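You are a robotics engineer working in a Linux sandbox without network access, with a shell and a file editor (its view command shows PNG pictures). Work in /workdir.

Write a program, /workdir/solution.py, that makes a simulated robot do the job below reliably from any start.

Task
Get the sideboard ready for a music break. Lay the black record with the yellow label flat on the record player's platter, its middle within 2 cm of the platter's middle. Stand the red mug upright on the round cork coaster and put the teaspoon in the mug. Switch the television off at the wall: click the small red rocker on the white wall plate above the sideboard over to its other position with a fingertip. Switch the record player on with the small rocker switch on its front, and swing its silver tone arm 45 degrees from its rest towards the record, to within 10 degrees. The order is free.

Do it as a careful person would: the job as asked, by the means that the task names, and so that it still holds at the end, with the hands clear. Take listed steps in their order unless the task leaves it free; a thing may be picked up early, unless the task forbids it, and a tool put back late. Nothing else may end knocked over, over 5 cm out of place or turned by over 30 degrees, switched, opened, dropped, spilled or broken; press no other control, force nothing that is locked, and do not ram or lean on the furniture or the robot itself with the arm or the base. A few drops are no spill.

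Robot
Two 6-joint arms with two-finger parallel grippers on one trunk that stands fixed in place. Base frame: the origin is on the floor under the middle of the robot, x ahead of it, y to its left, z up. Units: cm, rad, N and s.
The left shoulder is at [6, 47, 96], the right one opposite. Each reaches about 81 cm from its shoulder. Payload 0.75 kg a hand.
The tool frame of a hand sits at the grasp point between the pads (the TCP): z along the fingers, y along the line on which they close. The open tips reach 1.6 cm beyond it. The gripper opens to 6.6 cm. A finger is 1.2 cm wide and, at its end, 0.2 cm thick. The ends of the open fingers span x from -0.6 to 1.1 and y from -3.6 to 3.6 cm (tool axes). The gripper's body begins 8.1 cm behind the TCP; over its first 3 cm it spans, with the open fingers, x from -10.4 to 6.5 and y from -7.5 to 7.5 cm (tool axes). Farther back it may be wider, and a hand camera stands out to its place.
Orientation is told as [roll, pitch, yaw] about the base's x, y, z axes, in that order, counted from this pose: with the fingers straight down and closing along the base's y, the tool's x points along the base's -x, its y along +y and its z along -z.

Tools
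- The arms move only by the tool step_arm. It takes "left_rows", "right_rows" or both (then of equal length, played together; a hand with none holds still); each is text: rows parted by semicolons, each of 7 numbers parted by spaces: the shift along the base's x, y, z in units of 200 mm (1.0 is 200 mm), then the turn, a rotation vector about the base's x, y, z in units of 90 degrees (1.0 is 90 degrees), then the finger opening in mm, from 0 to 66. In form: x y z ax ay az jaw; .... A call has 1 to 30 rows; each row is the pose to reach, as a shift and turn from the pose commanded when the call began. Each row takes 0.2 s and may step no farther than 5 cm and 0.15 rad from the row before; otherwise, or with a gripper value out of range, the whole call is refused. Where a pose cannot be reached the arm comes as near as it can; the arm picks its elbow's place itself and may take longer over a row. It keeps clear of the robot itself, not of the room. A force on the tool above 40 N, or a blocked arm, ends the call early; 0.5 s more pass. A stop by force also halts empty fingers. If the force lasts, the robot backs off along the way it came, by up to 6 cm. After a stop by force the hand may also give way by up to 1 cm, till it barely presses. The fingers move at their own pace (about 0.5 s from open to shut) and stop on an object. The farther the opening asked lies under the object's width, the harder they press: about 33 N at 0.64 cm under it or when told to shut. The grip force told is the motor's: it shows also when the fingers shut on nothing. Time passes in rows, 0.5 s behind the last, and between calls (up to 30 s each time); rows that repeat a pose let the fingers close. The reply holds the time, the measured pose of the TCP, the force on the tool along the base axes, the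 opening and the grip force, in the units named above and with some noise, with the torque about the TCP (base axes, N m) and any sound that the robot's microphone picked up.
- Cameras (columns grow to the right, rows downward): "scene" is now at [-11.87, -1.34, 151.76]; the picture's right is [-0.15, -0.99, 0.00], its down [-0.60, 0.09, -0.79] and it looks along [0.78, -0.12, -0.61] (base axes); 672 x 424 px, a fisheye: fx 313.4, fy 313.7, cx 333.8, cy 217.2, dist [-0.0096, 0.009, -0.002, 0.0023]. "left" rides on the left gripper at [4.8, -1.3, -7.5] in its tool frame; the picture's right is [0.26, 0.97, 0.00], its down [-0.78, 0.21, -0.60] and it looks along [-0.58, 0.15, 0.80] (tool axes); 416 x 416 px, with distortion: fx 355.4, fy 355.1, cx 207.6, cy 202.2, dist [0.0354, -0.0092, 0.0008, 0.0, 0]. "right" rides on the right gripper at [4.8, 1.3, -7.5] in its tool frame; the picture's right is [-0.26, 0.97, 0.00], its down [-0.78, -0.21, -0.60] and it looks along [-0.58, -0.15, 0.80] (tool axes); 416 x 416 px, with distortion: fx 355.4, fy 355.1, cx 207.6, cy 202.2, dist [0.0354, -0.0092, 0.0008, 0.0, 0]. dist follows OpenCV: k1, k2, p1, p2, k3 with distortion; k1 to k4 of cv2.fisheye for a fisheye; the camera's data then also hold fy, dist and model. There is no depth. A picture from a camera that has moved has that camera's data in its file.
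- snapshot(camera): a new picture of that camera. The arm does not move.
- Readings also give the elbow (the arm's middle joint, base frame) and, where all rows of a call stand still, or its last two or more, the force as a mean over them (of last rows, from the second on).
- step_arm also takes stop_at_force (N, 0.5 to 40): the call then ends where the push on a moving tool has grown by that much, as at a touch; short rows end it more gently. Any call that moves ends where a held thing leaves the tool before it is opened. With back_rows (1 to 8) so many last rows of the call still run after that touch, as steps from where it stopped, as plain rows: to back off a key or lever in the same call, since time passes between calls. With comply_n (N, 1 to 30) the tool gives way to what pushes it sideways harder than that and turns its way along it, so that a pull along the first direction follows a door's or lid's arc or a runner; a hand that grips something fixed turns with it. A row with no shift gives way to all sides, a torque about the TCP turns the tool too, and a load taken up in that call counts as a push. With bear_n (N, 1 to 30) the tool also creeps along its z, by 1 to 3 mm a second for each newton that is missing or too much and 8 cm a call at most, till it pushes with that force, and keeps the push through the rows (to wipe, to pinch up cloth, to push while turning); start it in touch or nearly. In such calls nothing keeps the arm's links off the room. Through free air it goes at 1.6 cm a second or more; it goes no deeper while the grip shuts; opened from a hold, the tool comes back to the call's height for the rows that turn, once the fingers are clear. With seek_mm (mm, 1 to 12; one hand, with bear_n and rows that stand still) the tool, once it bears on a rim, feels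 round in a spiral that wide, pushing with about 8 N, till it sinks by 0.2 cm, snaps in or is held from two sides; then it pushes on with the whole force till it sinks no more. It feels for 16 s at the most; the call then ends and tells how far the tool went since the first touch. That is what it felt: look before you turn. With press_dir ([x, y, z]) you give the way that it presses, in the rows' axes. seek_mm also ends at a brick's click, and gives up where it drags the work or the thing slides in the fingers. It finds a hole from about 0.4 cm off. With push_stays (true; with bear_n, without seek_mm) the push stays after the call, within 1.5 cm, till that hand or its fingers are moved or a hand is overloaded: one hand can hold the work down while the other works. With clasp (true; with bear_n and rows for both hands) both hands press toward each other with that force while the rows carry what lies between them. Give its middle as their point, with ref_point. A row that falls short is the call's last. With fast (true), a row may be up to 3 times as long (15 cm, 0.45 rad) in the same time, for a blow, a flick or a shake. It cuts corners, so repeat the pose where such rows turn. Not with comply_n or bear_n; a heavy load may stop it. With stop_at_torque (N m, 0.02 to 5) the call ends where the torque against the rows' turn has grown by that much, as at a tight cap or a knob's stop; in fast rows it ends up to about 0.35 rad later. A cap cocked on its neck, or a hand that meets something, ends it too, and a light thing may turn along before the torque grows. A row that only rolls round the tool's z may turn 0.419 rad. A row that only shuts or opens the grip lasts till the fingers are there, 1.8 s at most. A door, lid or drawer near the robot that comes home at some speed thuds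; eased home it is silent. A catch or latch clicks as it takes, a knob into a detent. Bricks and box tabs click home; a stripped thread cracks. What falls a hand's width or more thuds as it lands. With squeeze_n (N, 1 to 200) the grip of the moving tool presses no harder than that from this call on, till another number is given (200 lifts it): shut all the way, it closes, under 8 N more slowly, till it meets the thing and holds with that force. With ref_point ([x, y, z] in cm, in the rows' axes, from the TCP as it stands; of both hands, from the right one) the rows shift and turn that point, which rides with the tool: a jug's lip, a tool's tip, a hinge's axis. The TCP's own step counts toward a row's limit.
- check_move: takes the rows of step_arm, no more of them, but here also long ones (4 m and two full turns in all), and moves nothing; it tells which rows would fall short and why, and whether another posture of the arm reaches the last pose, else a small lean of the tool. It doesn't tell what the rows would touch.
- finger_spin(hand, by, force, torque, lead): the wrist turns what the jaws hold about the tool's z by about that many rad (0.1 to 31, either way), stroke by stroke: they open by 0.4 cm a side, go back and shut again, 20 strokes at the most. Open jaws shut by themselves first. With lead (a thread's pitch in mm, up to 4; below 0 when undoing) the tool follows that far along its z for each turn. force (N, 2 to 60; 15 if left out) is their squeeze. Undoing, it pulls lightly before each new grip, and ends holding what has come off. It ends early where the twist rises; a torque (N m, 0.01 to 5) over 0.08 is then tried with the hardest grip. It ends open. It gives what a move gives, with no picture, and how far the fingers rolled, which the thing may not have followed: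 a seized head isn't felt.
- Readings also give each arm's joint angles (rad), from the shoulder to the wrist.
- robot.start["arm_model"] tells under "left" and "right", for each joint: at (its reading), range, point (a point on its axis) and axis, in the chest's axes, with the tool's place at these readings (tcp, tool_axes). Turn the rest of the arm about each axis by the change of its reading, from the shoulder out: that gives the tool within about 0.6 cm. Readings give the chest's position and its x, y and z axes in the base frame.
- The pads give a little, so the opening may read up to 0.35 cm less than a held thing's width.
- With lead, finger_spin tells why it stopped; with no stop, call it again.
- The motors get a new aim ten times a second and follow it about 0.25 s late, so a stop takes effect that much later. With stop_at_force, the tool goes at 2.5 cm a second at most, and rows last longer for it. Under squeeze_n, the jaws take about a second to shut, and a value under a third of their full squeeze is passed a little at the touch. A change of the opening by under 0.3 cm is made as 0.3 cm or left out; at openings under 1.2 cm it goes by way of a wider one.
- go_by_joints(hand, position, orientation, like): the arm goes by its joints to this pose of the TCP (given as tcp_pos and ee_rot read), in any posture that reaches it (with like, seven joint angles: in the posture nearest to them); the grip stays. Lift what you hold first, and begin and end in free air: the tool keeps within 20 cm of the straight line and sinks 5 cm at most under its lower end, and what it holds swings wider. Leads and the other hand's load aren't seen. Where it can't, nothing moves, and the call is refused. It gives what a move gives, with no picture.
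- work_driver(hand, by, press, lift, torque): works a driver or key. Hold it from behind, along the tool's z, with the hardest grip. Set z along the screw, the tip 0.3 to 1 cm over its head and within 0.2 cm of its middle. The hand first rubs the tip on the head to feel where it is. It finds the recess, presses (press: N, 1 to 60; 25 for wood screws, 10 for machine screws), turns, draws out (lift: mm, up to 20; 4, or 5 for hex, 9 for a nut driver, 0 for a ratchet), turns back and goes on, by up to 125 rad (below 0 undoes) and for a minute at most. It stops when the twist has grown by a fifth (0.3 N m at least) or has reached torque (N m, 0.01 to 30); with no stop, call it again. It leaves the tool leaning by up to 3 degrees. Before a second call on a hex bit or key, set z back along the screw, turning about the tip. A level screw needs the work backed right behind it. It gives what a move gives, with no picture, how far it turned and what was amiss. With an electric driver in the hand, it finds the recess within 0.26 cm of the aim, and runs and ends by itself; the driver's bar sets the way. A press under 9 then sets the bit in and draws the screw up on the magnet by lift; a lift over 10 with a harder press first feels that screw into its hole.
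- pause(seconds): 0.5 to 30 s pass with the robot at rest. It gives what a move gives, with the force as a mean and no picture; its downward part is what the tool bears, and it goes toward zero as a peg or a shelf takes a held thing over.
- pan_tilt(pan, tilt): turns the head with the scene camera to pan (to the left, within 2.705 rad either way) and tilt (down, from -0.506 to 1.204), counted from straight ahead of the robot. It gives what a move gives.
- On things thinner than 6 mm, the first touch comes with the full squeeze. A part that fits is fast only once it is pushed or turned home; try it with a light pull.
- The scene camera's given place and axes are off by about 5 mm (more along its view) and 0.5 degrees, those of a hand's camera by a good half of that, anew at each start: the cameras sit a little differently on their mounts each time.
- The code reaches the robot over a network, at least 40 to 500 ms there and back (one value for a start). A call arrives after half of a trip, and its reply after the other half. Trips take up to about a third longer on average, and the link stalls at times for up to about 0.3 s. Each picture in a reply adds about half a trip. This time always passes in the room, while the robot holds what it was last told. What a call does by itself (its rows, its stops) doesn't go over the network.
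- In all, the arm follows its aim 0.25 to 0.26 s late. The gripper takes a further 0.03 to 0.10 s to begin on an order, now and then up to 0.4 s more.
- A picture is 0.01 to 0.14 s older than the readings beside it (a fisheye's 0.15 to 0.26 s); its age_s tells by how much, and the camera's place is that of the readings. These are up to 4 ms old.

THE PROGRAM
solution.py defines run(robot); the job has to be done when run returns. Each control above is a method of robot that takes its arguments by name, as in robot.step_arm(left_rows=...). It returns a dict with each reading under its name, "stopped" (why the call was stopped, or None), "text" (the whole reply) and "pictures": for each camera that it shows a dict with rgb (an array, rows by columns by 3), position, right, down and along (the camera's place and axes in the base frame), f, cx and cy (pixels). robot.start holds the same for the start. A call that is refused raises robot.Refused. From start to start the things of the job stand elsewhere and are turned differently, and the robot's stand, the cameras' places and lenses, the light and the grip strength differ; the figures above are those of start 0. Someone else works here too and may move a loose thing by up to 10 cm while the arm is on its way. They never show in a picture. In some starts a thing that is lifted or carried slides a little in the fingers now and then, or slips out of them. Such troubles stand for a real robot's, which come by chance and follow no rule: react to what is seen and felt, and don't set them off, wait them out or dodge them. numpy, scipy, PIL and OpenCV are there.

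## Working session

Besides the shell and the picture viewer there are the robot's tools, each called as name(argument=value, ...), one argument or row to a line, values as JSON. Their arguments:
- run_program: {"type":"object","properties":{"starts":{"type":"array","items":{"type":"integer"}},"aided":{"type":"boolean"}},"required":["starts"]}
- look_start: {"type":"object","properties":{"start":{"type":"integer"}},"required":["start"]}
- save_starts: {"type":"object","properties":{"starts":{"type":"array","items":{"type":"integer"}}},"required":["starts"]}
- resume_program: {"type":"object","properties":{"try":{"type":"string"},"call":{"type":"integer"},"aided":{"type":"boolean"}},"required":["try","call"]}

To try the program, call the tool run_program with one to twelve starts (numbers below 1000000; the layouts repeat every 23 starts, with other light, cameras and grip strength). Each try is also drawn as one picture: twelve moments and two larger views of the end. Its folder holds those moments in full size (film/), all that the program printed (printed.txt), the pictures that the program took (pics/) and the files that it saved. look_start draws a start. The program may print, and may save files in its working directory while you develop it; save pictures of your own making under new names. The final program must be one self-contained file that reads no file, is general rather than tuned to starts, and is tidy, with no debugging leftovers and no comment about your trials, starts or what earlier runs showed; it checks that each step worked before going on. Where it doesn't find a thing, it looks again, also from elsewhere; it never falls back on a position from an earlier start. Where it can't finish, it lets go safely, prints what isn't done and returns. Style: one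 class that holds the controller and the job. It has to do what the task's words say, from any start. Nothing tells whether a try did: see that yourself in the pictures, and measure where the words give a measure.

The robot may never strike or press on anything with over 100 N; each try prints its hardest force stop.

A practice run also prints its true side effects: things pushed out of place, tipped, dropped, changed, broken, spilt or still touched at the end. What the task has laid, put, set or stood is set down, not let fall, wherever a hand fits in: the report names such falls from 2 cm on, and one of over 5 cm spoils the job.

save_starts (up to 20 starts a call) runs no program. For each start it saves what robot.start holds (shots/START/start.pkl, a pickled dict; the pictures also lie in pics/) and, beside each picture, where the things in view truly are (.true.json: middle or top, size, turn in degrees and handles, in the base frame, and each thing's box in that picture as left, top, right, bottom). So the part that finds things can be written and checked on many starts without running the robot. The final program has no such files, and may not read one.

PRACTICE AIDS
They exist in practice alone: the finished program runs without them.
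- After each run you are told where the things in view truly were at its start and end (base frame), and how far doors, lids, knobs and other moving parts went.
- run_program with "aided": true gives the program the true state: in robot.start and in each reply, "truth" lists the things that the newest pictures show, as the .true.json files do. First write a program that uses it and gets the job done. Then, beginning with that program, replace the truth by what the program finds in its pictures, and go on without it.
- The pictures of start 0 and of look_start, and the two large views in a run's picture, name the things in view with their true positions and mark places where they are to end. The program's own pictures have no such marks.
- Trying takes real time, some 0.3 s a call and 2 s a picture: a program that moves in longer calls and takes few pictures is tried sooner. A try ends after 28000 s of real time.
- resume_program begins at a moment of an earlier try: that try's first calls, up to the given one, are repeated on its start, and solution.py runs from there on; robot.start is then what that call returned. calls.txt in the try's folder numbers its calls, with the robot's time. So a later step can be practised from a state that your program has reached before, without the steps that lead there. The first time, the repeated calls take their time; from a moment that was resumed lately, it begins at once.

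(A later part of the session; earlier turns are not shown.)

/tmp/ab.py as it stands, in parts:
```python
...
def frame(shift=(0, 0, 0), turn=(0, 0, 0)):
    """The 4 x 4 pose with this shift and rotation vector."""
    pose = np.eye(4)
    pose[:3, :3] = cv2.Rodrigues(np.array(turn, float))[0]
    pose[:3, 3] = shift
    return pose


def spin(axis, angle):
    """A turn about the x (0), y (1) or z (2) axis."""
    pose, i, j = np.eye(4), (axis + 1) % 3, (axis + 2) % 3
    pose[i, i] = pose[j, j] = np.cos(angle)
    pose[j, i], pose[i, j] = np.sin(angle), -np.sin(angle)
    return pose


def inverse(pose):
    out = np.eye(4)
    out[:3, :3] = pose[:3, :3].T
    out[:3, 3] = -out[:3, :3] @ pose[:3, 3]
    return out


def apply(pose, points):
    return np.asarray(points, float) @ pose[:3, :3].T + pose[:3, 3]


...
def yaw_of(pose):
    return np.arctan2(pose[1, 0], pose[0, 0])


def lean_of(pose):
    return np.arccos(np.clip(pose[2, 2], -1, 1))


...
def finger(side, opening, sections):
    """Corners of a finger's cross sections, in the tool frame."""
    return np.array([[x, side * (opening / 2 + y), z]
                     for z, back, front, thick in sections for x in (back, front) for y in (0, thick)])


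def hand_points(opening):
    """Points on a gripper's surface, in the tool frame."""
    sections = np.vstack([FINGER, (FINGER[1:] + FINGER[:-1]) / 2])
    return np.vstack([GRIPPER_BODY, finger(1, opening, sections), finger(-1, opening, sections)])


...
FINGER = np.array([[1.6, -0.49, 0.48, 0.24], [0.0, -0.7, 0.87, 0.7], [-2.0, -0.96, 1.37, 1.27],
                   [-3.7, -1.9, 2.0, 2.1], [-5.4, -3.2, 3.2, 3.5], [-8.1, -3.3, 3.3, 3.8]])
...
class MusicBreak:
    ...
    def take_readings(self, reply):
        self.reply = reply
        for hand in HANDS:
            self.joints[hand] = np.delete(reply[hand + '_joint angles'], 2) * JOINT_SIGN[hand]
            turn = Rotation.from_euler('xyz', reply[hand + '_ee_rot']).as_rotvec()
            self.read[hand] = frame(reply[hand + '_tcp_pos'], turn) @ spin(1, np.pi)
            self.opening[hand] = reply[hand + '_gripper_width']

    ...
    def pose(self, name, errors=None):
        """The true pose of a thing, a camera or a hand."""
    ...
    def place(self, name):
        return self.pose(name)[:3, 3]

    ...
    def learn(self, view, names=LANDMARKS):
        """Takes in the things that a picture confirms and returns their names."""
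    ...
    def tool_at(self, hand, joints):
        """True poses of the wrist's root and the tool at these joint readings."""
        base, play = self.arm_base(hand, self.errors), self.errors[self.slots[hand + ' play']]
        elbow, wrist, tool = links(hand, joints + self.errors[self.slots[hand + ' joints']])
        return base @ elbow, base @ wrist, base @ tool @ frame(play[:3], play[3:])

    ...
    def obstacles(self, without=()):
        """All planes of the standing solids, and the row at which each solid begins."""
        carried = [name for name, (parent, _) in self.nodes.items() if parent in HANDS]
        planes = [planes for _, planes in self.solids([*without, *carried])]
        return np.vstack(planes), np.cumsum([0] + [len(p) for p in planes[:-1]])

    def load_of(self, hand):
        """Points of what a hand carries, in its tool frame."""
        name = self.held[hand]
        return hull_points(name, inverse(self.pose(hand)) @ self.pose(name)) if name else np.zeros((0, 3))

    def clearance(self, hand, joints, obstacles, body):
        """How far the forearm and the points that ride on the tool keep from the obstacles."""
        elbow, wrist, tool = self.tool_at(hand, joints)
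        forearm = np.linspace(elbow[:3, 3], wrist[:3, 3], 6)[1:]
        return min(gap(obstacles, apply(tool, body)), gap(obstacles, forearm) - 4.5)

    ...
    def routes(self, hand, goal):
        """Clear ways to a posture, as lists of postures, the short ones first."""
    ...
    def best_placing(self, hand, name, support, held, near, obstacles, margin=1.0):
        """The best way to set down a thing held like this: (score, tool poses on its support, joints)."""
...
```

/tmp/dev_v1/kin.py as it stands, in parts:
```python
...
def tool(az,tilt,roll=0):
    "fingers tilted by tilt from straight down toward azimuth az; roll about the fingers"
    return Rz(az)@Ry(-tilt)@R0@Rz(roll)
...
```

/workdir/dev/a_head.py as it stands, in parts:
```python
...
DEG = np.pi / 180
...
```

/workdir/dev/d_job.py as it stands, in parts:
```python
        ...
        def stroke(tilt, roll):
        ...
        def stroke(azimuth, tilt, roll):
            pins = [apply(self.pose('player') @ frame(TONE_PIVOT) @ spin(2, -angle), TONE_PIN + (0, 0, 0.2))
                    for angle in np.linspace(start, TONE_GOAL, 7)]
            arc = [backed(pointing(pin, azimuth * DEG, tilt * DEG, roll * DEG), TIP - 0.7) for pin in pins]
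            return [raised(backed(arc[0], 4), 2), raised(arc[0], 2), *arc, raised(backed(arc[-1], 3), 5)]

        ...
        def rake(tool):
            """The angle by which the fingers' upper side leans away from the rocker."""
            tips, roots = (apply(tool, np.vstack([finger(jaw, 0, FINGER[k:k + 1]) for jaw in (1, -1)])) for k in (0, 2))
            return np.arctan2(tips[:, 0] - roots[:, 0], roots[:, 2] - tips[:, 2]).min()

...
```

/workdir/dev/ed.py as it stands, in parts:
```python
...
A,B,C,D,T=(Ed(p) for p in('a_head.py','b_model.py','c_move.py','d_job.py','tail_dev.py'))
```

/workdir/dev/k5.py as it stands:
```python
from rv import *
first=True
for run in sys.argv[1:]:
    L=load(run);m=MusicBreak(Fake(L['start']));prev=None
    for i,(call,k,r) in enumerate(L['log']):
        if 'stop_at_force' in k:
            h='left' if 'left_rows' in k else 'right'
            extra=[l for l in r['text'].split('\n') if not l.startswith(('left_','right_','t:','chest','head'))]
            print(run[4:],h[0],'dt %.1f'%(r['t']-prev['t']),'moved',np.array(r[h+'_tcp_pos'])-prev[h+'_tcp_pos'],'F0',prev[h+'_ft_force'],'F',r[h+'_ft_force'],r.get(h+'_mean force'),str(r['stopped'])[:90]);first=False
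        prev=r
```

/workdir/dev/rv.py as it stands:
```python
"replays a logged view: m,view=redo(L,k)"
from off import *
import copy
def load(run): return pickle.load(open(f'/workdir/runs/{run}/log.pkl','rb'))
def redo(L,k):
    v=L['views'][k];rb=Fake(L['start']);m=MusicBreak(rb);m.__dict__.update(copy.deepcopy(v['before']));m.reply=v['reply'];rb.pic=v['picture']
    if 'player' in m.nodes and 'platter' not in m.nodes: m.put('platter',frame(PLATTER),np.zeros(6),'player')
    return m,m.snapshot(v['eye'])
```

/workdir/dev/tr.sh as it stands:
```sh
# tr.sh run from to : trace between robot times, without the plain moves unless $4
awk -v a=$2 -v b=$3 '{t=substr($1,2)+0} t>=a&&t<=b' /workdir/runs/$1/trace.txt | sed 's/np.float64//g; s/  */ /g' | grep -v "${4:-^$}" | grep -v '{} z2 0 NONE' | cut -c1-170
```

View /workdir/dev/s.png

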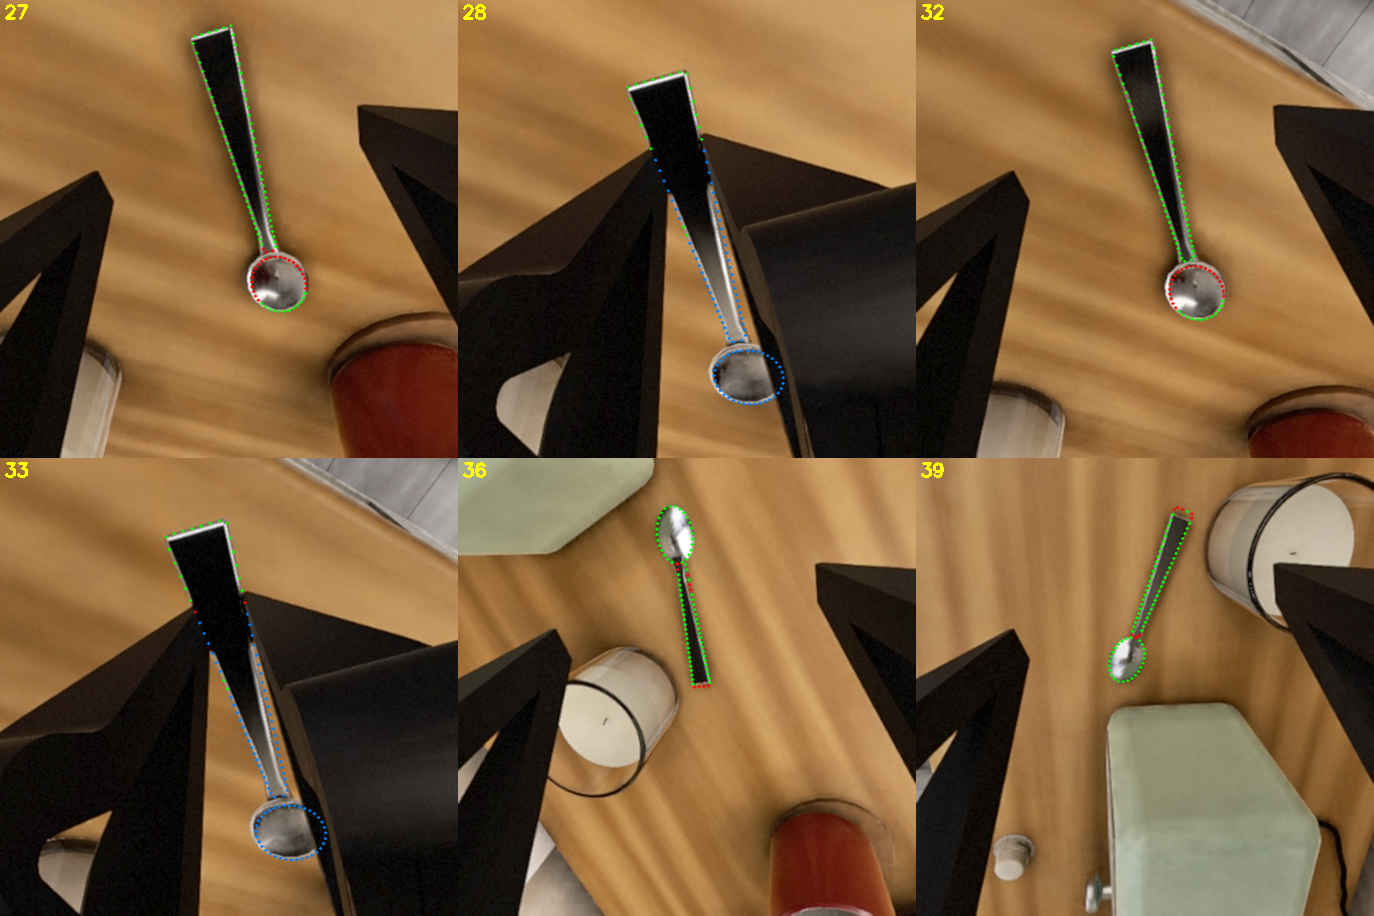

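```bash
cd /workdir/dev; export OMP_NUM_THREADS=1 OPENBLAS_NUM_THREADS=1; python k5.py 014_start{118,119,122,124,127,136}; grep -h 'stopped\|REFUSED\|!!' ../runs/014_start{119,122,124,127,136}/trace.txt | cut -c1-220; sh tr.sh 014_start127 0 400 'glide err\|  match\|step\|view' | grep -B12 -A6 '!!' | head -70; tail -3 ../runs/014_start119/trace.txt; grep '>>\|<<' ../runs/014_start119/trace.txt | tail -22
```

```text
start118 r dt 3.0 moved [0.58 0.03 0.16] F0 [-20.6, -8.3, 2.0] F [0.4, 0.9, -0.5] None stopped in row 11 (right hand): the force on the tool changed by as much as was asked; the
start118 l dt 7.0 moved [ 1.26 -0.32 -0.5 ] F0 [-6.9, 14.2, 6.7] F [-1.6, 4.1, 0.6] None stopped in row 30 (left hand): the force on the tool changed by as much as was asked; the 
start119 r dt 3.5 moved [0.86 0.05 0.07] F0 [-19.5, -9.1, 2.6] F [6.8, 4.7, 2.5] None stopped in row 14 (right hand): the force on the tool changed by as much as was asked; the
start119 l dt 5.9 moved [ 1.05 -0.22 -0.23] F0 [-6.2, 11.7, 7.7] F [1.8, -3.6, 0.8] None stopped in row 25 (left hand): the force on the tool changed by as much as was asked; the 
start119 l dt 5.9 moved [ 1.18 -0.2  -0.27] F0 [-7.1, 12.4, 6.8] F [1.1, -3.0, -1.0] None stopped in row 25 (left hand): the force on the tool changed by as much as was asked; the 
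start119 l dt 5.7 moved [ 1.07  0.18 -0.16] F0 [-7.0, 12.5, 6.6] F [0.9, -2.5, -0.2] None stopped in row 23 (left hand): the force on the tool changed by as much as was asked; the 
start119 l dt 5.4 moved [ 1.11 -0.02 -0.3 ] F0 [-6.8, 12.0, 7.8] F [1.1, -3.8, 0.2] None stopped in row 23 (left hand): the force on the tool changed by as much as was asked; the 
start122 r dt 3.4 moved [ 0.99 -0.22  0.19] F0 [-26.7, -12.1, 2.7] F [-9.6, -2.7, -0.2] None stopped in row 14 (right hand): the force on the tool passed its limit at 40 N (the readin
start122 l dt 6.3 moved [ 1.59 -0.13 -0.39] F0 [-10.2, 19.8, 7.3] F [-7.6, 13.5, 2.7] None stopped in row 29 (left hand): the force on the tool changed by as much as was asked; the 
start124 r dt 3.5 moved [0.92 0.09 0.11] F0 [-19.0, -8.2, 2.6] F [3.0, 2.6, 1.8] None stopped in row 14 (right hand): the force on the tool changed by as much as was asked; the
start124 l dt 6.7 moved [ 1.29 -0.28 -0.47] F0 [-7.7, 17.5, 7.2] F [-2.7, 8.6, 0.5] None stopped in row 30 (left hand): the force on the tool changed by as much as was asked; the 
start127 r dt 2.7 moved [0.53 0.   0.15] F0 [-20.3, -8.2, 2.6] F [-2.8, 0.0, 1.6] None stopped in row 10 (right hand): the force on the tool changed by as much as was asked; the
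start127 r dt 6.0 moved [ 0.93  0.03 -0.49] F0 [-7.0, -14.9, 6.8] F [-0.8, -0.7, 1.9] None stopped in row 26 (right hand): the force on the tool changed by as much as was asked; the
start136 r dt 3.3 moved [ 0.79 -0.07  0.02] F0 [-24.9, -11.6, 2.0] F [-6.5, -2.2, 0.3] None stopped in row 14 (right hand): the force on the tool passed its limit at 40 N (the readin
start136 r dt 5.7 moved [ 1.14  0.26 -0.23] F0 [-9.7, -25.5, 7.7] F [2.8, 5.8, -1.8] None stopped in row 25 (right hand): the force on the tool changed by as much as was asked; the
[187]   72 step r [ 73.75 -27.72  98.14] jaw 0.0 F [6.8, 4.7, 2.5] stopped in row 14 (right hand): the force on the tool changed by as much as was asked; the commanded pose now lies on the row's line, as far along as the
[252]   100 step l [37.49  0.92 72.48] jaw 0.0 F [1.8, -3.6, 0.8] stopped in row 25 (left hand): the force on the tool changed by as much as was asked; the commanded pose now lies on the row's line, as far along as the t
[285]   111 step l [37.37  0.9  72.28] jaw 0.0 F [1.1, -3.0, -1.0] stopped in row 25 (left hand): the force on the tool changed by as much as was asked; the commanded pose now lies on the row's line, as far along as the 
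[314]   122 step l [37.37  1.29 72.46] jaw 0.0 F [0.9, -2.5, -0.2] stopped in row 23 (left hand): the force on the tool changed by as much as was asked; the commanded pose now lies on the row's line, as far along as the 
[346]   133 step l [37.44  1.4  72.39] jaw 0.0 F [1.1, -3.8, 0.2] stopped in row 23 (left hand): the force on the tool changed by as much as was asked; the commanded pose now lies on the row's line, as far along as the t
[168]   79 step r [ 78.08 -29.3   98.08] jaw 0.0 F [-9.6, -2.7, -0.2] stopped in row 14 (right hand): the force on the tool passed its limit at 40 N (the readings are from after the stop); the commanded pose is now the m
[232]   110 step l [42.65 -0.34 72.13] jaw 0.0 F [-7.6, 13.5, 2.7] stopped in row 29 (left hand): the force on the tool changed by as much as was asked; the commanded pose now lies on the row's line, as far along as the 
[158]   69 step r [ 73.87 -28.    97.97] jaw 0.0 F [3.0, 2.6, 1.8] stopped in row 14 (right hand): the force on the tool changed by as much as was asked; the commanded pose now lies on the row's line, as far along as the
[214]   95 step l [38.11  0.13 72.08] jaw 0.0 F [-2.7, 8.6, 0.5] stopped in row 30 (left hand): the force on the tool changed by as much as was asked; the commanded pose now lies on the row's line, as far along as the to
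[90] !! RuntimeError('the right arm finds no clear way')
[116] !! RuntimeError('the right arm finds no clear way')
[213]   94 step r [ 73.65 -28.61  98.22] jaw 0.0 F [-2.8, 0.0, 1.6] stopped in row 10 (right hand): the force on the tool changed by as much as was asked; the commanded pose now lies on the row's line, as far along as th
[275]   122 step r [37.86 -0.05 72.06] jaw 0.0 F [-0.8, -0.7, 1.9] stopped in row 26 (right hand): the force on the tool changed by as much as was asked; the commanded pose now lies on the row's line, as far along as the
[172]   81 step r [ 74.18 -24.59  98.08] jaw 0.0 F [-6.5, -2.2, 0.3] stopped in row 14 (right hand): the force on the tool passed its limit at 40 N (the readings are from after the stop); the commanded pose is now the me
[230]   109 step r [38.48  4.68 72.21] jaw 0.0 F [2.8, 5.8, -1.8] stopped in row 25 (right hand): the force on the tool changed by as much as was asked; the commanded pose now lies on the row's line, as far along as the 
[73] 29 go_b l [ 30.99 54.46 110.95] jaw 6.59 F [9.6, 1.1, 8.2] 
[75] 30 go_b r [ 49.94 -25.37 87.82] jaw 6.55 F [-14.8, -5.5, 1.9] 
[75] find 15 coaster True score 0.82 [ 57.71 -20.01 69. ] 0
[75] >> inspect mug
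[77] 31 go_b r [ 38.02 -42.17 96.61] jaw 6.55 F [14.3, 3.7, -0.6] 
[77] find 16 mug True score 0.33 [ 41.19 -45.23 69. ] 0
[77] turn 16 red 195.0 0.20
[77] >> pick mug right
[82] 32 go_b r [ 41.37 -41.64 84. ] jaw 6.55 F [3.2, -0.8, 6.6] 
[90] >> holds right
[90] << holds True
[90] >> set_down mug coaster right
[90] !! RuntimeError('the right arm finds no clear way')
[90] >> holds right
[90] << holds True
[99] >> stand_mug
[99] >> inspect coaster
[101] 42 go_b r [ 47.99 -20.83 87.84] jaw 6.55 F [-13.1, -8.5, -0.8] 
[101] find 20 coaster True score 0.83 [ 57.62 -20.13 69. ] 0
[101] >> inspect mug
[103] 43 go_b r [ 37.06 -43.86 96.66] jaw 6.55 F [12.6, -0.2, -0.4] 
[103] find 21 mug True score 0.37 [ 41. -45.39 69. ] 0
[103] turn 21 red 200.0 0.24
[103] >> pick mug right
[108] 44 go_b r [ 40.78 -41.71 84. ] jaw 6.55 F [3.2, -1.1, 5.8] 
[116] >> holds right
[116] << holds True
[116] >> set_down mug coaster right
[116] !! RuntimeError('the right arm finds no clear way')
[116] >> holds right
[116] << holds True
[124] >> stand_mug
[124] >> inspect coaster
[126] 54 go_b r [ 52.79 -24.14 89.22] jaw 6.59 F [-15.3, -3.9, 0.8] 
[126] find 25 coaster True score 0.83 [ 57.59 -20.03 69. ] 0
[356] << rocker_lean -0.19789643972924728
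[360]   139 go_b l [ 30.04  55.6  110.63] jaw 6.61 F [9.6, 2.0, 6.2] 
[360] view 47 scene {'player': 1.0, 'player rocker': 1.0, 'wall rocker': 0.95, 'record': 0.16} z2 2 ok
[197] << rocker_lean 0.21076177881965102
[197] >> all_in_place
[203] << all_in_place True
[203] >> tone_arm_angle
[207] << tone_arm_angle 0.008726646259971648
[207] >> swing_tone_arm 0.008726646259971648
[229] >> tone_arm_angle
[231] << tone_arm_angle 0.7853981633974483
[231] >> rocker_lean player rocker
[233] << rocker_lean 0.21541464581319322
[233] >> press_rocker player rocker 1.0
[257] >> rocker_lean player rocker
[264] << rocker_lean -0.056772844339378174
[264] >> press_rocker player rocker 1.0
[289] >> rocker_lean player rocker
[295] << rocker_lean -0.050020503219810025
[295] >> press_rocker player rocker 1.0
[319] >> rocker_lean player rocker
[326] << rocker_lean -0.097825382214721
[326] >> press_rocker player rocker 1.0
[351] >> rocker_lean player rocker
[356] << rocker_lean -0.19789643972924728
```

```bash
cd /workdir/dev; export OMP_NUM_THREADS=1 OPENBLAS_NUM_THREADS=1; cat off.py; cat > k12.py <<'E'
"k12.py runs: fingertip corners in the rocker's seat frame before and after each press, and the lean measured next"
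from rv import *
import re
for run in sys.argv[1:]:
    L=load(run);prev=None
    leans=[float(x) for x in re.findall(r'<< rocker_lean (\S+)',open(f'/workdir/runs/{run}/trace.txt').read())]
    n=0
    for i,(call,k,r) in enumerate(L['log']):
        if 'stop_at_force' in k:
            h='left' if 'left_rows' in k else 'right'
            vs=[j for j,v in enumerate(L['views']) if v['reply']['t']>r['t']]
            m,_=redo(L,vs[0]);name='wall rocker' if r[h+'_tcp_pos'][2]>85 else 'player rocker'
            seat=frame(m.place(name))@spin(2,yaw_of(m.pose(name)));o=[]
            for rr in (prev,r):
                m.take_readings(rr);t=inverse(seat)@m.pose(h)
                tips=apply(t,np.vstack([finger(j,0,FINGER[:1]) for j in (1,-1)]));lead=np.average(tips,0,np.exp(8*tips[:,0]));o.append(lead.round(2))
            z=t[:3,2]
            print(run[4:],h[0],name[:4],*o,'yspan',tips[:,1].min().round(2),tips[:,1].max().round(2),f"az{np.degrees(np.arctan2(z[1],z[0])):.0f} t{np.degrees(np.arccos(-z[2])):.0f} xz{t[2,0]:.1f}")
        prev=r
    print('   leans',np.degrees(leans).round(1))
E
python k12.py 014_start{118,119,122,124,127,136} 011_start{17,2} 010_start{0,1}
```

```text
"offline replay helpers"
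import pickle,sys,glob,json,time
src=open('/workdir/dev/a_head.py').read()+open('/workdir/dev/b_model.py').read()+open('/workdir/dev/c_move.py').read()+open('/workdir/dev/d_job.py').read()
open('/tmp/ab.py','w').write(src);exec(compile(src,'/tmp/ab.py','exec'))
np.set_printoptions(precision=2,suppress=True,linewidth=200)
class Fake:
    def __init__(s,start): s.start=start
    def snapshot(s,camera): return {'pictures':{camera:s.pic}}
def draw(view,scale=1):
    im=(255*(view['picture']['rgb'][:,:,::-1]/255)**.75).astype(np.uint8);im=cv2.resize(im,None,fx=scale,fy=scale,interpolation=cv2.INTER_CUBIC)
    if 'fit' in view:
        px,good,free=view['fit'][:3]
        for u,g,f in zip(px,good,free): cv2.circle(im,tuple(np.round(((u+.5)*scale-.5)*16).astype(int)),14,(0,255,0) if g else (0,0,255) if f else (255,128,0),-1,cv2.LINE_AA,4)
    return im
def tile(ims,cols,out='/workdir/dev/s.png',scale=1):
    ims=ims+[ims[0]*0]*(-len(ims)%cols);cv2.imwrite(out,cv2.resize(np.vstack([np.hstack(ims[i:i+cols]) for i in range(0,len(ims),cols)]),None,fx=scale,fy=scale,interpolation=cv2.INTER_AREA))
LAY=pickle.load(open('/workdir/dev/layouts.pkl','rb'))
TN={'player':'record player','record':'sea songs record','mug':'red mug','coaster':'cork coaster','spoon':'teaspoon','wall plate':'television fused spur switch'}
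def err(m,s,n):
    T=LAY[s%23].get(TN[n])
    if T is None or n not in m.nodes: return None
    p=np.array(T['pivot'] if n=='wall plate' else T['centre'][:2]+[T['foot_top_z'][0]]);e=m.place(n)-p
    if n=='spoon': e[2]=wrap(yaw_of(m.pose(n))-(T['yaw']+90)*DEG)/DEG
    if n=='player': e[2]=yaw_of(m.pose(n))/DEG
    return e
RUNS={0:'005_start0',23:'005_start23',46:'005_start46',3:'006_start3',4:'006_start4',5:'006_start5',8:'006_start8'}
def replay(s):
    L=pickle.load(open(f'/workdir/runs/{RUNS[s]}/log.pkl','rb'));rb=Fake(L[0][1]);m=MusicBreak(rb)
    for n,r in L[1:]:
        if 't' in r: m.take_readings(r)
        if n=='snap':
            (eye,rb.pic),=r['pictures'].items();yield m,eye
def survey(m,v):
    for n in ('player','record','radio','mug','coaster','spoon','wall plate'): m.find(v,n)
    m.put('tone arm',frame(TONE_PIVOT),np.zeros(6),'player');m.put('player rocker',frame(PLAYER_ROCKER),[.1,.1,.1,0,ROCKER_THROW,0],'player')
    m.put('jar',m.pose('record'),np.zeros(6))
start118 r wall [-1.07  0.06  0.95] [-0.5   0.08  1.1 ] yspan -0.22 0.32 az-15 t75 xz1.0
start118 l play [-1.33  0.18 -1.01] [-0.1  -0.11 -1.55] yspan -0.35 0.13 az0 t34 xz-0.6
   leans [-11.9  11.6  10.4 -12.1]
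start119 r wall [-1.02  0.14  1.17] [-0.18  0.14  1.24] yspan -0.16 0.38 az-15 t75 xz1.0
start119 l play [-1.34 -0.12 -0.74] [-0.23 -0.36 -0.92] yspan -0.66 0.15 az-30 t35 xz-0.6
start119 l play [-1.49 -0.13 -0.92] [-0.25 -0.35 -1.15] yspan -0.65 0.16 az-30 t35 xz-0.6
start119 l play [-1.38 -0.16 -0.77] [-0.24  0.   -0.9 ] yspan -0.3 0.52 az-30 t35 xz-0.6
start119 l play [-1.33  0.22 -0.8 ] [-0.15  0.19 -1.06] yspan -0.12 0.69 az-30 t34 xz-0.6
   leans [-11.8  12.1  12.3  -3.3  -2.9  -5.6 -11.3]
start122 r wall [-1.2   0.14  0.96] [-0.24 -0.14  1.1 ] yspan -0.44 0.1 az-16 t74 xz1.0
start122 l play [-1.31 -0.07 -1.14] [ 0.31 -0.18 -1.52] yspan -0.42 0.07 az0 t34 xz-0.6
   leans [-12.9  12.3  12.2 -11.2]
start124 r wall [-1.28  0.04  0.7 ] [-0.35  0.14  0.83] yspan -0.16 0.38 az-15 t74 xz1.0
start124 l play [-1.2   0.04 -0.98] [ 0.1  -0.25 -1.44] yspan -0.49 -0.01 az1 t34 xz-0.6
   leans [-12.2  11.7  12.1 -11.2]
start127 r wall [-1.11 -0.02  0.96] [-0.56 -0.02  1.12] yspan -0.32 0.22 az-15 t75 xz1.0
start127 r play [-0.9   0.16 -0.97] [ 0.04  0.2  -1.46] yspan -0.18 0.49 az15 t34 xz-0.6
   leans [-10.6  11.6  12.3  -9.6]
start136 r wall [-1.11 -0.03  0.84] [-0.33 -0.2   0.89] yspan -0.5 0.04 az-16 t75 xz1.0
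start136 r play [-1.12 -0.15 -1.09] [ 0.03  0.08 -1.31] yspan -0.16 0.32 az-0 t34 xz-0.6
   leans [-12.8  11.8  11.5 -11.6]
   leans [-12.   11.9  13.7  -7.3]
   leans [-12.2  11.7  13.4  -8.3]
   leans [-12.   12.1  12.9  -5.8  -5.2  -8.3]
   leans [-11.8  12.1  14.2  -9.1]
```

```bash
cd /workdir/dev; export OMP_NUM_THREADS=1 OPENBLAS_NUM_THREADS=1; grep -hi 'click\|thud\|sound' ../runs/014_start1*/trace.txt | cut -c1-30,150-400 | head; cat > k13.py <<'E'
from rv import *
L=load('014_start127')
for k in (18,23,28):
    m,v=redo(L,k); print(k,m.held)
    if not m.held['right']: continue
    m.learn(v,['mug'])
    h='right';held=inverse(m.pose(h))@m.pose('mug')
    p=m.best_placing(h,'mug','coaster',held,m.joints[h],m.obstacles(),margin=.4)
    print(m.joints[h],p[2],p[0],m.place(h),m.tool_at(h,p[2])[2][:3,3])
    ob=m.obstacles();body=np.vstack([hand_points(m.opening[h]),m.load_of(h)])
    for q in np.linspace(m.joints[h],p[2],7): print('  ',m.tool_at(h,q)[2][:3,3],m.clearance(h,q,ob,body).round(1), np.degrees(lean_of(m.tool_at(h,q)[2]@held)).round())
    print([np.round(r,1) for r in itertools.islice(m.routes(h,p[2]),1)])
E
python k13.py; python - <<'E'
import pickle
L=pickle.load(open('/workdir/runs/014_start124/log.pkl','rb'))
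for c,k,r in L['log']:
    if 'stop_at_force' in k: print(r['text'][:900]); print([x for x in r]); break
E
```

```text
18 {'right': 'mug', 'left': None}
[ 0.2   0.29  2.14 -0.17  0.6   0.54] [ 0.55  0.84  1.06 -0.04  1.09  0.  ] 3.0727032094147826 [ 41.8  -41.63  81.04] [ 55.42 -16.94  82.55]
   [ 41.78 -41.68  80.92] 3.0 2.0
   [ 45.71 -38.36  81.31] -1.2 2.0
   [ 49.04 -34.58  81.65] -0.3 1.0
   [ 51.73 -30.44  81.94] 0.8 1.0
   [ 53.7  -26.05  82.19] -2.5 1.0
   [ 54.94 -21.51  82.39] -0.9 1.0
   [ 55.42 -16.94  82.55] 2.8 0.0
[]
23 {'right': 'mug', 'left': None}
[ 0.19  0.27  2.16 -0.15  0.58  0.43] [ 0.54  0.85  1.04 -0.    1.11 -0.01] 3.0708057582089063 [ 41.5  -41.75  81.16] [ 55.34 -16.93  82.45]
   [ 41.57 -41.8   81.22] 3.0 2.0
   [ 45.6  -38.48  81.58] -1.5 2.0
   [ 49.01 -34.68  81.88] -0.7 2.0
   [ 51.73 -30.51  82.11] 0.6 2.0
   [ 53.72 -26.09  82.28] -2.6 1.0
   [ 54.93 -21.52  82.39] -0.8 1.0
   [ 55.34 -16.93  82.45] 2.9 0.0
[]
28 {'right': 'mug', 'left': None}
[ 0.18  0.29  2.13 -0.2   0.62  0.62] [ 0.56  0.86  1.05 -0.05  1.07  0.  ] 3.0675432403575438 [ 42.17 -42.46  81.3 ] [ 55.76 -16.57  82.25]
   [ 42.16 -42.5   81.25] 3.1 2.0
   [ 46.17 -39.05  81.58] -1.1 2.0
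   [ 49.56 -35.11  81.84] -0.8 1.0
   [ 52.26 -30.78  82.03] 1.3 1.0
   [ 54.21 -26.17  82.16] -1.8 1.0
   [ 55.39 -21.39  82.23] -1.1 0.0
   [ 55.76 -16.57  82.25] 1.2 0.0
[array([[ 0.4, -0.2,  2.1, -0.1,  0.9,  0.3],
       [ 0.6,  0.3,  1.8, -0.1,  0.9,  0. ],
       [ 0.6,  0.9,  1. , -0.1,  1.1,  0. ]])]
t: 158.4
left_tcp_pos: [30.64, 54.68, 111.29]
left_ee_rot: [-0.007, -0.449, 0.311]
left_ft_force: [0.7, 0.8, 0.4]
left_ft_torque: [-0.04, -0.03, 0.06]
left_gripper_width: 6.59
left_grasp_force: 0.2
left_joint angles: [-0.305, -0.613, 0.0, 2.005, 0.003, 1.3, 0.003]
left_elbow: [-5.8, 43.3, 124.0]
right_tcp_pos: [73.68, -28.67, 98.02]
right_ee_rot: [-0.182, 1.309, 2.676]
right_ft_force: [3.0, 2.6, 1.8]
right_ft_torque: [0.21, 0.05, 0.17]
right_gripper_width: 0.0
right_grasp_force: 16.5
right_joint angles: [0.449, 0.815, 0.0, 1.063, -1.534, 0.698, -1.347]
right_elbow: [29.39, -35.8, 112.21]
right joints allow a turn about the tool's z of: [4.363, -1.571]
chest position: [-0.03, -0.02, 95.99]
chest axes: [[1.0, 0.0, 0.0003], [0.0, 1.0, 0.0], [-0.0003, 0.0, 1.0]]
head pan, tilt: [-0.15, 0.85]
stopped in row 14 (right hand): the force on the tool changed by as much as was asked; the commanded 
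['stopped', 'text', 't', 'left_tcp_pos', 'left_ee_rot', 'left_ft_force', 'left_ft_torque', 'left_gripper_width', 'left_grasp_force', 'left_joint angles', 'left_elbow', 'right_tcp_pos', 'right_ee_rot', 'right_ft_force', 'right_ft_torque', 'right_gripper_width', 'right_grasp_force', 'right_joint angles', 'right_elbow', "right joints allow a turn about the tool's z of", 'chest position', 'chest axes', 'head pan, tilt', 'stopped in row 14 (right hand)']
```

```bash
cd /workdir/dev; export OMP_NUM_THREADS=1 OPENBLAS_NUM_THREADS=1; cp a_head.py b_model.py c_move.py d_job.py tail_dev.py old/ ; python o4.py > /tmp/o4_before.txt; cat > x4.py <<'E'
from ed import *
A('''    sections = np.vstack([FINGER, (FINGER[1:] + FINGER[:-1]) / 2])
''','''    sections = np.vstack([np.linspace(FINGER[0], FINGER[4], 8), FINGER[5]])
''')
D("for k in (0, 2))\n","for k in (0, 4))\n")
D("options = [(4 * min(rake(tool), 30 * DEG) + tool[0, 2], stroke(tool), tool) for tool in tools]",
  "options = [(8 * min(rake(tool), 25 * DEG) + tool[0, 2], stroke(tool), tool) for tool in tools]")
E
python x4.py; python o4.py > /tmp/o4_after.txt; diff /tmp/o4_before.txt /tmp/o4_after.txt | cut -c1-700
```

```text
1,23c1,23
< 0 | rec r az-30 t83>az35 t58 0.6 short 1.9 | mug r az-130 t34>az-0 t34 2.8 | spo r az-12 t0>az0 t72 2.1 | wall 16 [(4.9, 'r', 'az0 t75 x1.0 y0.0 like 3.1'), (5.1, 'r', 'az-15 t75 x1.0 y0.0 like 3.0')] | tone 40 [(2.1, 'l', (-45, 15, 0)), (2.1, 'l', (-30, 15, 0))] | play 30 [(3.4, 'r', 'az-15 t35 x-0.6 y0.0 like 2.1'), (3.4, 'r', 'az15 t35 x-0.6 y0.0 like 2.1')]
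< 1 | rec r az-50 t78>az25 t58 0.8 short 1.9 | mug r az22 t10>az60 t10 2.9 | spo r az15 t12>az60 t60 3.0 | wall 15 [(4.6, 'r', 'az30 t75 x1.0 y0.0 like 2.9'), (5.1, 'r', 'az-15 t75 x1.0 y0.0 like 3.0')] | tone 21 [(1.7, 'l', (-60, 30, 0)), (1.7, 'l', (-45, 30, 0))] | play 127 [(4.8, 'r', 'az0 t35 x-0.6 y0.0 like 2.5'), (4.9, 'r', 'az0 t40 x-0.6 y0.0 like 2.7')]
< 2 | rec l az-40 t78>az-10 t64 0.9 short 1.5 | None | spo r az113 t12>az-56 t60 3.0 | wall 3 [(4.3, 'r', 'az15 t75 x-1.0 y0.0 like 3.0'), (4.7, 'r', 'az15 t75 x1.0 y0.0 like 3.0')] | tone 68 [(2.1, 'l', (-30, 15, 0)), (2.1, 'l', (-15, 15, 0))] | play 30 [(3.1, 'l', 'az15 t35 x-0.6 y0.0 like 2.1'), (3.1, 'l', 'az30 t35 x-0.6 y0.0 like 1.6')]
< 3 | rec r az-30 t83>az35 t58 0.6 short 1.9 | mug r az128 t10>az150 t10 3.0 | spo r az38 t0>az-15 t72 2.2
< 4 | rec r az-30 t83>az35 t58 0.6 short 1.9 | mug r az-112 t10>az-90 t10 3.0 | spo r az-23 t12>az75 t60 3.0
< 5 | rec r az-30 t87>az35 t58 0.6 short 1.9 | mug r az-1 t10>az45 t10 3.1 | spo r az-8 t0>az90 t72 2.2
< 6 | rec r az-30 t83>az35 t58 0.2 short 3.5 | mug r az17 t10>az60 t10 3.0 | spo r az93 t12>az-15 t60 3.0 | wall 13 [(4.3, 'r', 'az0 t65 x0.9 y0.0 like 3.0'), (4.4, 'r', 'az30 t75 x1.0 y0.0 like 2.9')] | tone 26 [(1.9, 'l', (-30, 30, 0)), (1.9, 'l', (-15, 30, 0))] | play 130 [(4.7, 'r', 'az15 t40 x-0.6 y0.0 like 2.6'), (4.8, 'r', 'az0 t35 x-0.6 y0.0 like 2.5')]
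< 7 | rec r az-30 t83>az35 t58 0.2 short 3.5 | mug r az61 t22>az60 t22 2.7 | spo r az129 t0>az-0 t72 2.2
< 8 | rec r az-30 t83>az35 t58 0.6 short 1.9 | mug r az-29 t10>az30 t10 3.1 | spo r az-1 t0>az75 t72 2.2
< 9 | rec r az-40 t78>az30 t58 0.6 short 1.9 | mug r az-4 t10>az60 t10 3.0 | spo r az154 t0>az30 t72 2.2
< 10 | rec r az-30 t83>az35 t58 0.6 short 1.9 | mug r az-70 t22>az-0 t22 2.7 | spo r az-91 t12>az75 t60 2.9
< 11 | rec r az-30 t83>az35 t58 0.6 short 1.9 | mug r az-109 t34>az0 t34 2.8 | spo r az-56 t12>az60 t60 2.8
< 12 | rec r az-30 t83>az35 t58 0.6 short 1.9 | mug r az-15 t10>az30 t10 3.1 | spo r az172 t0>az15 t72 2.3
< 13 | rec r az-30 t83>az35 t58 0.6 short 1.9 | mug r az-37 t22>az-0 t22 2.8 | spo r az-152 t0>az30 t84 2.2
< 14 | rec r az-30 t83>az35 t58 0.6 short 1.9 | mug r az84 t10>az75 t10 2.7 | spo r az-84 t0>az45 t72 2.1
< 15 | rec r az-30 t83>az35 t58 0.2 short 3.5 | mug r az44 t34>az60 t34 2.9 | spo r az-61 t12>az60 t60 3.0
< 16 | rec r az-30 t83>az35 t58 0.6 short 1.9 | mug r az-143 t10>az-75 t10 3.0 | spo r az103 t12>az-30 t60 3.0
< 17 | rec r az-30 t83>az40 t58 -0.1 short 5.1 | mug r az-57 t34>az30 t34 2.9 | spo r az-38 t12>az-0 t60 2.8 | wall 14 [(5.0, 'r', 'az0 t75 x1.0 y0.0 like 3.1'), (5.1, 'r', 'az-15 t75 x1.0 y0.0 like 3.0')] | tone 49 [(2.1, 'l', (-30, 15, 0)), (2.1, 'l', (-15, 15, 0))] | play 43 [(3.4, 'r', 'az15 t35 x-0.6 y0.0 like 2.1'), (3.4, 'r', 'az30 t35 x-0.6 y0.0 like 1.6')]
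< 18 | rec r az-30 t83>az35 t58 0.6 short 1.9 | mug r az-44 t22>az45 t22 2.6 | spo r az51 t0>az-15 t72 2.2
< 19 | rec r az-30 t83>az35 t58 0.6 short 1.9 | mug r az-46 t22>az30 t22 3.0 | spo r az104 t12>az-15 t60 3.0
< 20 | rec r az-30 t83>az35 t58 0.2 short 3.5 | mug r az-1 t10>az-0 t10 3.0 | spo r az-128 t0>az15 t72 2.3
< 21 | rec r az-20 t83>az40 t58 -0.1 short 5.1 | mug r az88 t10>az75 t10 2.8 | spo r az-47 t24>az60 t48 3.2
< 22 | rec r az-20 t83>az40 t58 -0.1 short 5.1 | mug r az-22 t10>az60 t10 3.0 | spo r az161 t0>az60 t72 2.3
---
> 0 | rec r az-30 t83>az30 t52 0.4 short 2.4 | mug r az-130 t34>az-0 t34 2.8 | spo r az-12 t0>az0 t72 2.1 | wall 16 [(6.3, 'r', 'az0 t75 x1.0 y0.0 like 4.5'), (6.5, 'r', 'az-15 t75 x1.0 y0.0 like 4.4')] | tone 40 [(2.1, 'l', (-45, 15, 0)), (2.1, 'l', (-30, 15, 0))] | play 30 [(3.2, 'r', 'az0 t35 x-0.0 y-0.6 like 2.0'), (3.2, 'r', 'az0 t35 x-0.0 y0.6 like 2.0')]
> 1 | rec r az-50 t78>az25 t52 0.6 short 2.4 | mug r az22 t10>az60 t10 2.9 | spo r az15 t0>az60 t72 2.2 | wall 15 [(6.0, 'r', 'az30 t75 x1.0 y0.0 like 4.3'), (6.5, 'r', 'az-15 t75 x1.0 y0.0 like 4.4')] | tone 21 [(1.7, 'l', (-60, 30, 0)), (1.7, 'l', (-45, 30, 0))] | play 127 [(5.4, 'r', 'az0 t45 x-0.7 y0.0 like 4.0'), (5.5, 'r', 'az0 t45 x0.7 y0.0 like 4.0')]
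> 2 | rec l az-40 t78>az-10 t52 0.6 short 2.4 | None | spo r az113 t12>az-71 t60 2.8 | wall 3 [(5.7, 'r', 'az15 t75 x-1.0 y0.0 like 4.4'), (6.1, 'r', 'az15 t75 x1.0 y0.0 like 4.4')] | tone 68 [(2.1, 'l', (-30, 15, 0)), (2.1, 'l', (-15, 15, 0))] | play 30 [(2.8, 'l', 'az0 t35 x-0.0 y-0.6 like 2.0'), (2.8, 'l', 'az0 t35 x-0.0 y0.6 like 2.0')]
> 3 | rec r az-30 t83>az30 t52 0.4 short 2.4 | mug r az128 t10>az150 t10 3.0 | spo r az38 t0>az-15 t72 2.2
> 4 | rec r az-30 t83>az30 t52 0.4 short 2.4 | mug r az-112 t10>az-90 t10 3.0 | spo r az-23 t12>az75 t60 2.7
> 5 | rec r az-30 t87>az30 t52 0.4 short 2.4 | mug r az-1 t10>az45 t10 3.1 | spo r az-8 t0>az90 t72 2.2
> 6 | rec r az-30 t83>az50 t52 -0.0 short 2.4 | mug r az17 t10>az60 t10 3.0 | spo r az93 t12>az-15 t60 2.7 | wall 13 [(5.7, 'r', 'az0 t65 x0.9 y0.0 like 4.4'), (5.8, 'r', 'az30 t75 x1.0 y0.0 like 4.3')] | tone 26 [(1.9, 'l', (-30, 30, 0)), (1.9, 'l', (-15, 30, 0))] | play 130 [(5.4, 'r', 'az0 t45 x-0.7 y0.0 like 4.0'), (5.4, 'r', 'az0 t45 x0.7 y0.0 like 4.0')]
> 7 | rec r az-10 t83>az50 t52 -0.0 short 2.4 | mug r az61 t22>az60 t22 2.7 | spo r az129 t0>az-0 t72 2.2
> 8 | rec r az-30 t83>az30 t52 0.4 short 2.4 | mug r az-29 t10>az30 t10 3.1 | spo r az-1 t0>az75 t72 2.2
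> 9 | rec r az-40 t78>az30 t52 0.3 short 2.4 | mug r az-4 t10>az60 t10 3.0 | spo r az154 t0>az30 t72 2.2
> 10 | rec r az-30 t83>az30 t52 0.4 short 2.4 | mug r az-70 t22>az-0 t22 2.7 | spo r az-91 t12>az75 t60 2.8
> 11 | rec r az-30 t83>az30 t52 0.4 short 2.4 | mug r az-109 t34>az0 t34 2.8 | spo r az-56 t12>az60 t60 2.7
> 12 | rec r az-30 t83>az30 t52 0.4 short 2.4 | mug r az-15 t10>az30 t10 3.1 | spo r az172 t0>az15 t72 2.3
> 13 | rec r az-30 t83>az30 t52 0.4 short 2.4 | mug r az-37 t22>az-0 t22 2.8 | spo r az-152 t0>az-0 t72 2.2
> 14 | rec r az-30 t83>az30 t52 0.4 short 2.4 | mug r az84 t10>az75 t10 2.7 | spo r az-84 t0>az45 t72 2.1
> 15 | rec r az-10 t83>az50 t52 -0.0 short 2.4 | mug r az44 t34>az60 t34 2.9 | spo r az-61 t24>az60 t48 3.2
> 16 | rec r az-30 t83>az30 t52 0.4 short 2.4 | mug r az-143 t10>az-75 t10 3.0 | spo r az103 t12>az-30 t60 2.7
> 17 | None | mug r az-72 t34>az15 t34 2.3 | spo r az-38 t12>az-0 t60 2.6 | wall 14 [(6.4, 'r', 'az0 t75 x1.0 y0.0 like 4.5'), (6.5, 'r', 'az-15 t75 x1.0 y0.0 like 4.4')] | tone 49 [(2.1, 'l', (-30, 15, 0)), (2.1, 'l', (-15, 15, 0))] | play 43 [(3.2, 'r', 'az0 t35 x-0.0 y-0.6 like 2.0'), (3.2, 'r', 'az0 t35 x-0.0 y0.6 like 2.0')]
> 18 | rec r az-30 t83>az30 t52 0.4 short 2.4 | mug r az-44 t22>az45 t22 2.6 | spo r az51 t0>az-15 t72 2.2
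> 19 | rec r az-30 t83>az30 t52 0.4 short 2.4 | mug r az-46 t22>az30 t22 3.0 | spo r az104 t12>az-15 t60 2.7
> 20 | rec r az-30 t83>az50 t52 -0.0 short 2.4 | mug r az-31 t10>az-15 t10 3.0 | spo r az-128 t0>az15 t72 2.3
> 21 | None | None | spo r az-47 t12>az-107 t60 2.7
> 22 | None | mug r az-22 t10>az60 t10 3.0 | None
```

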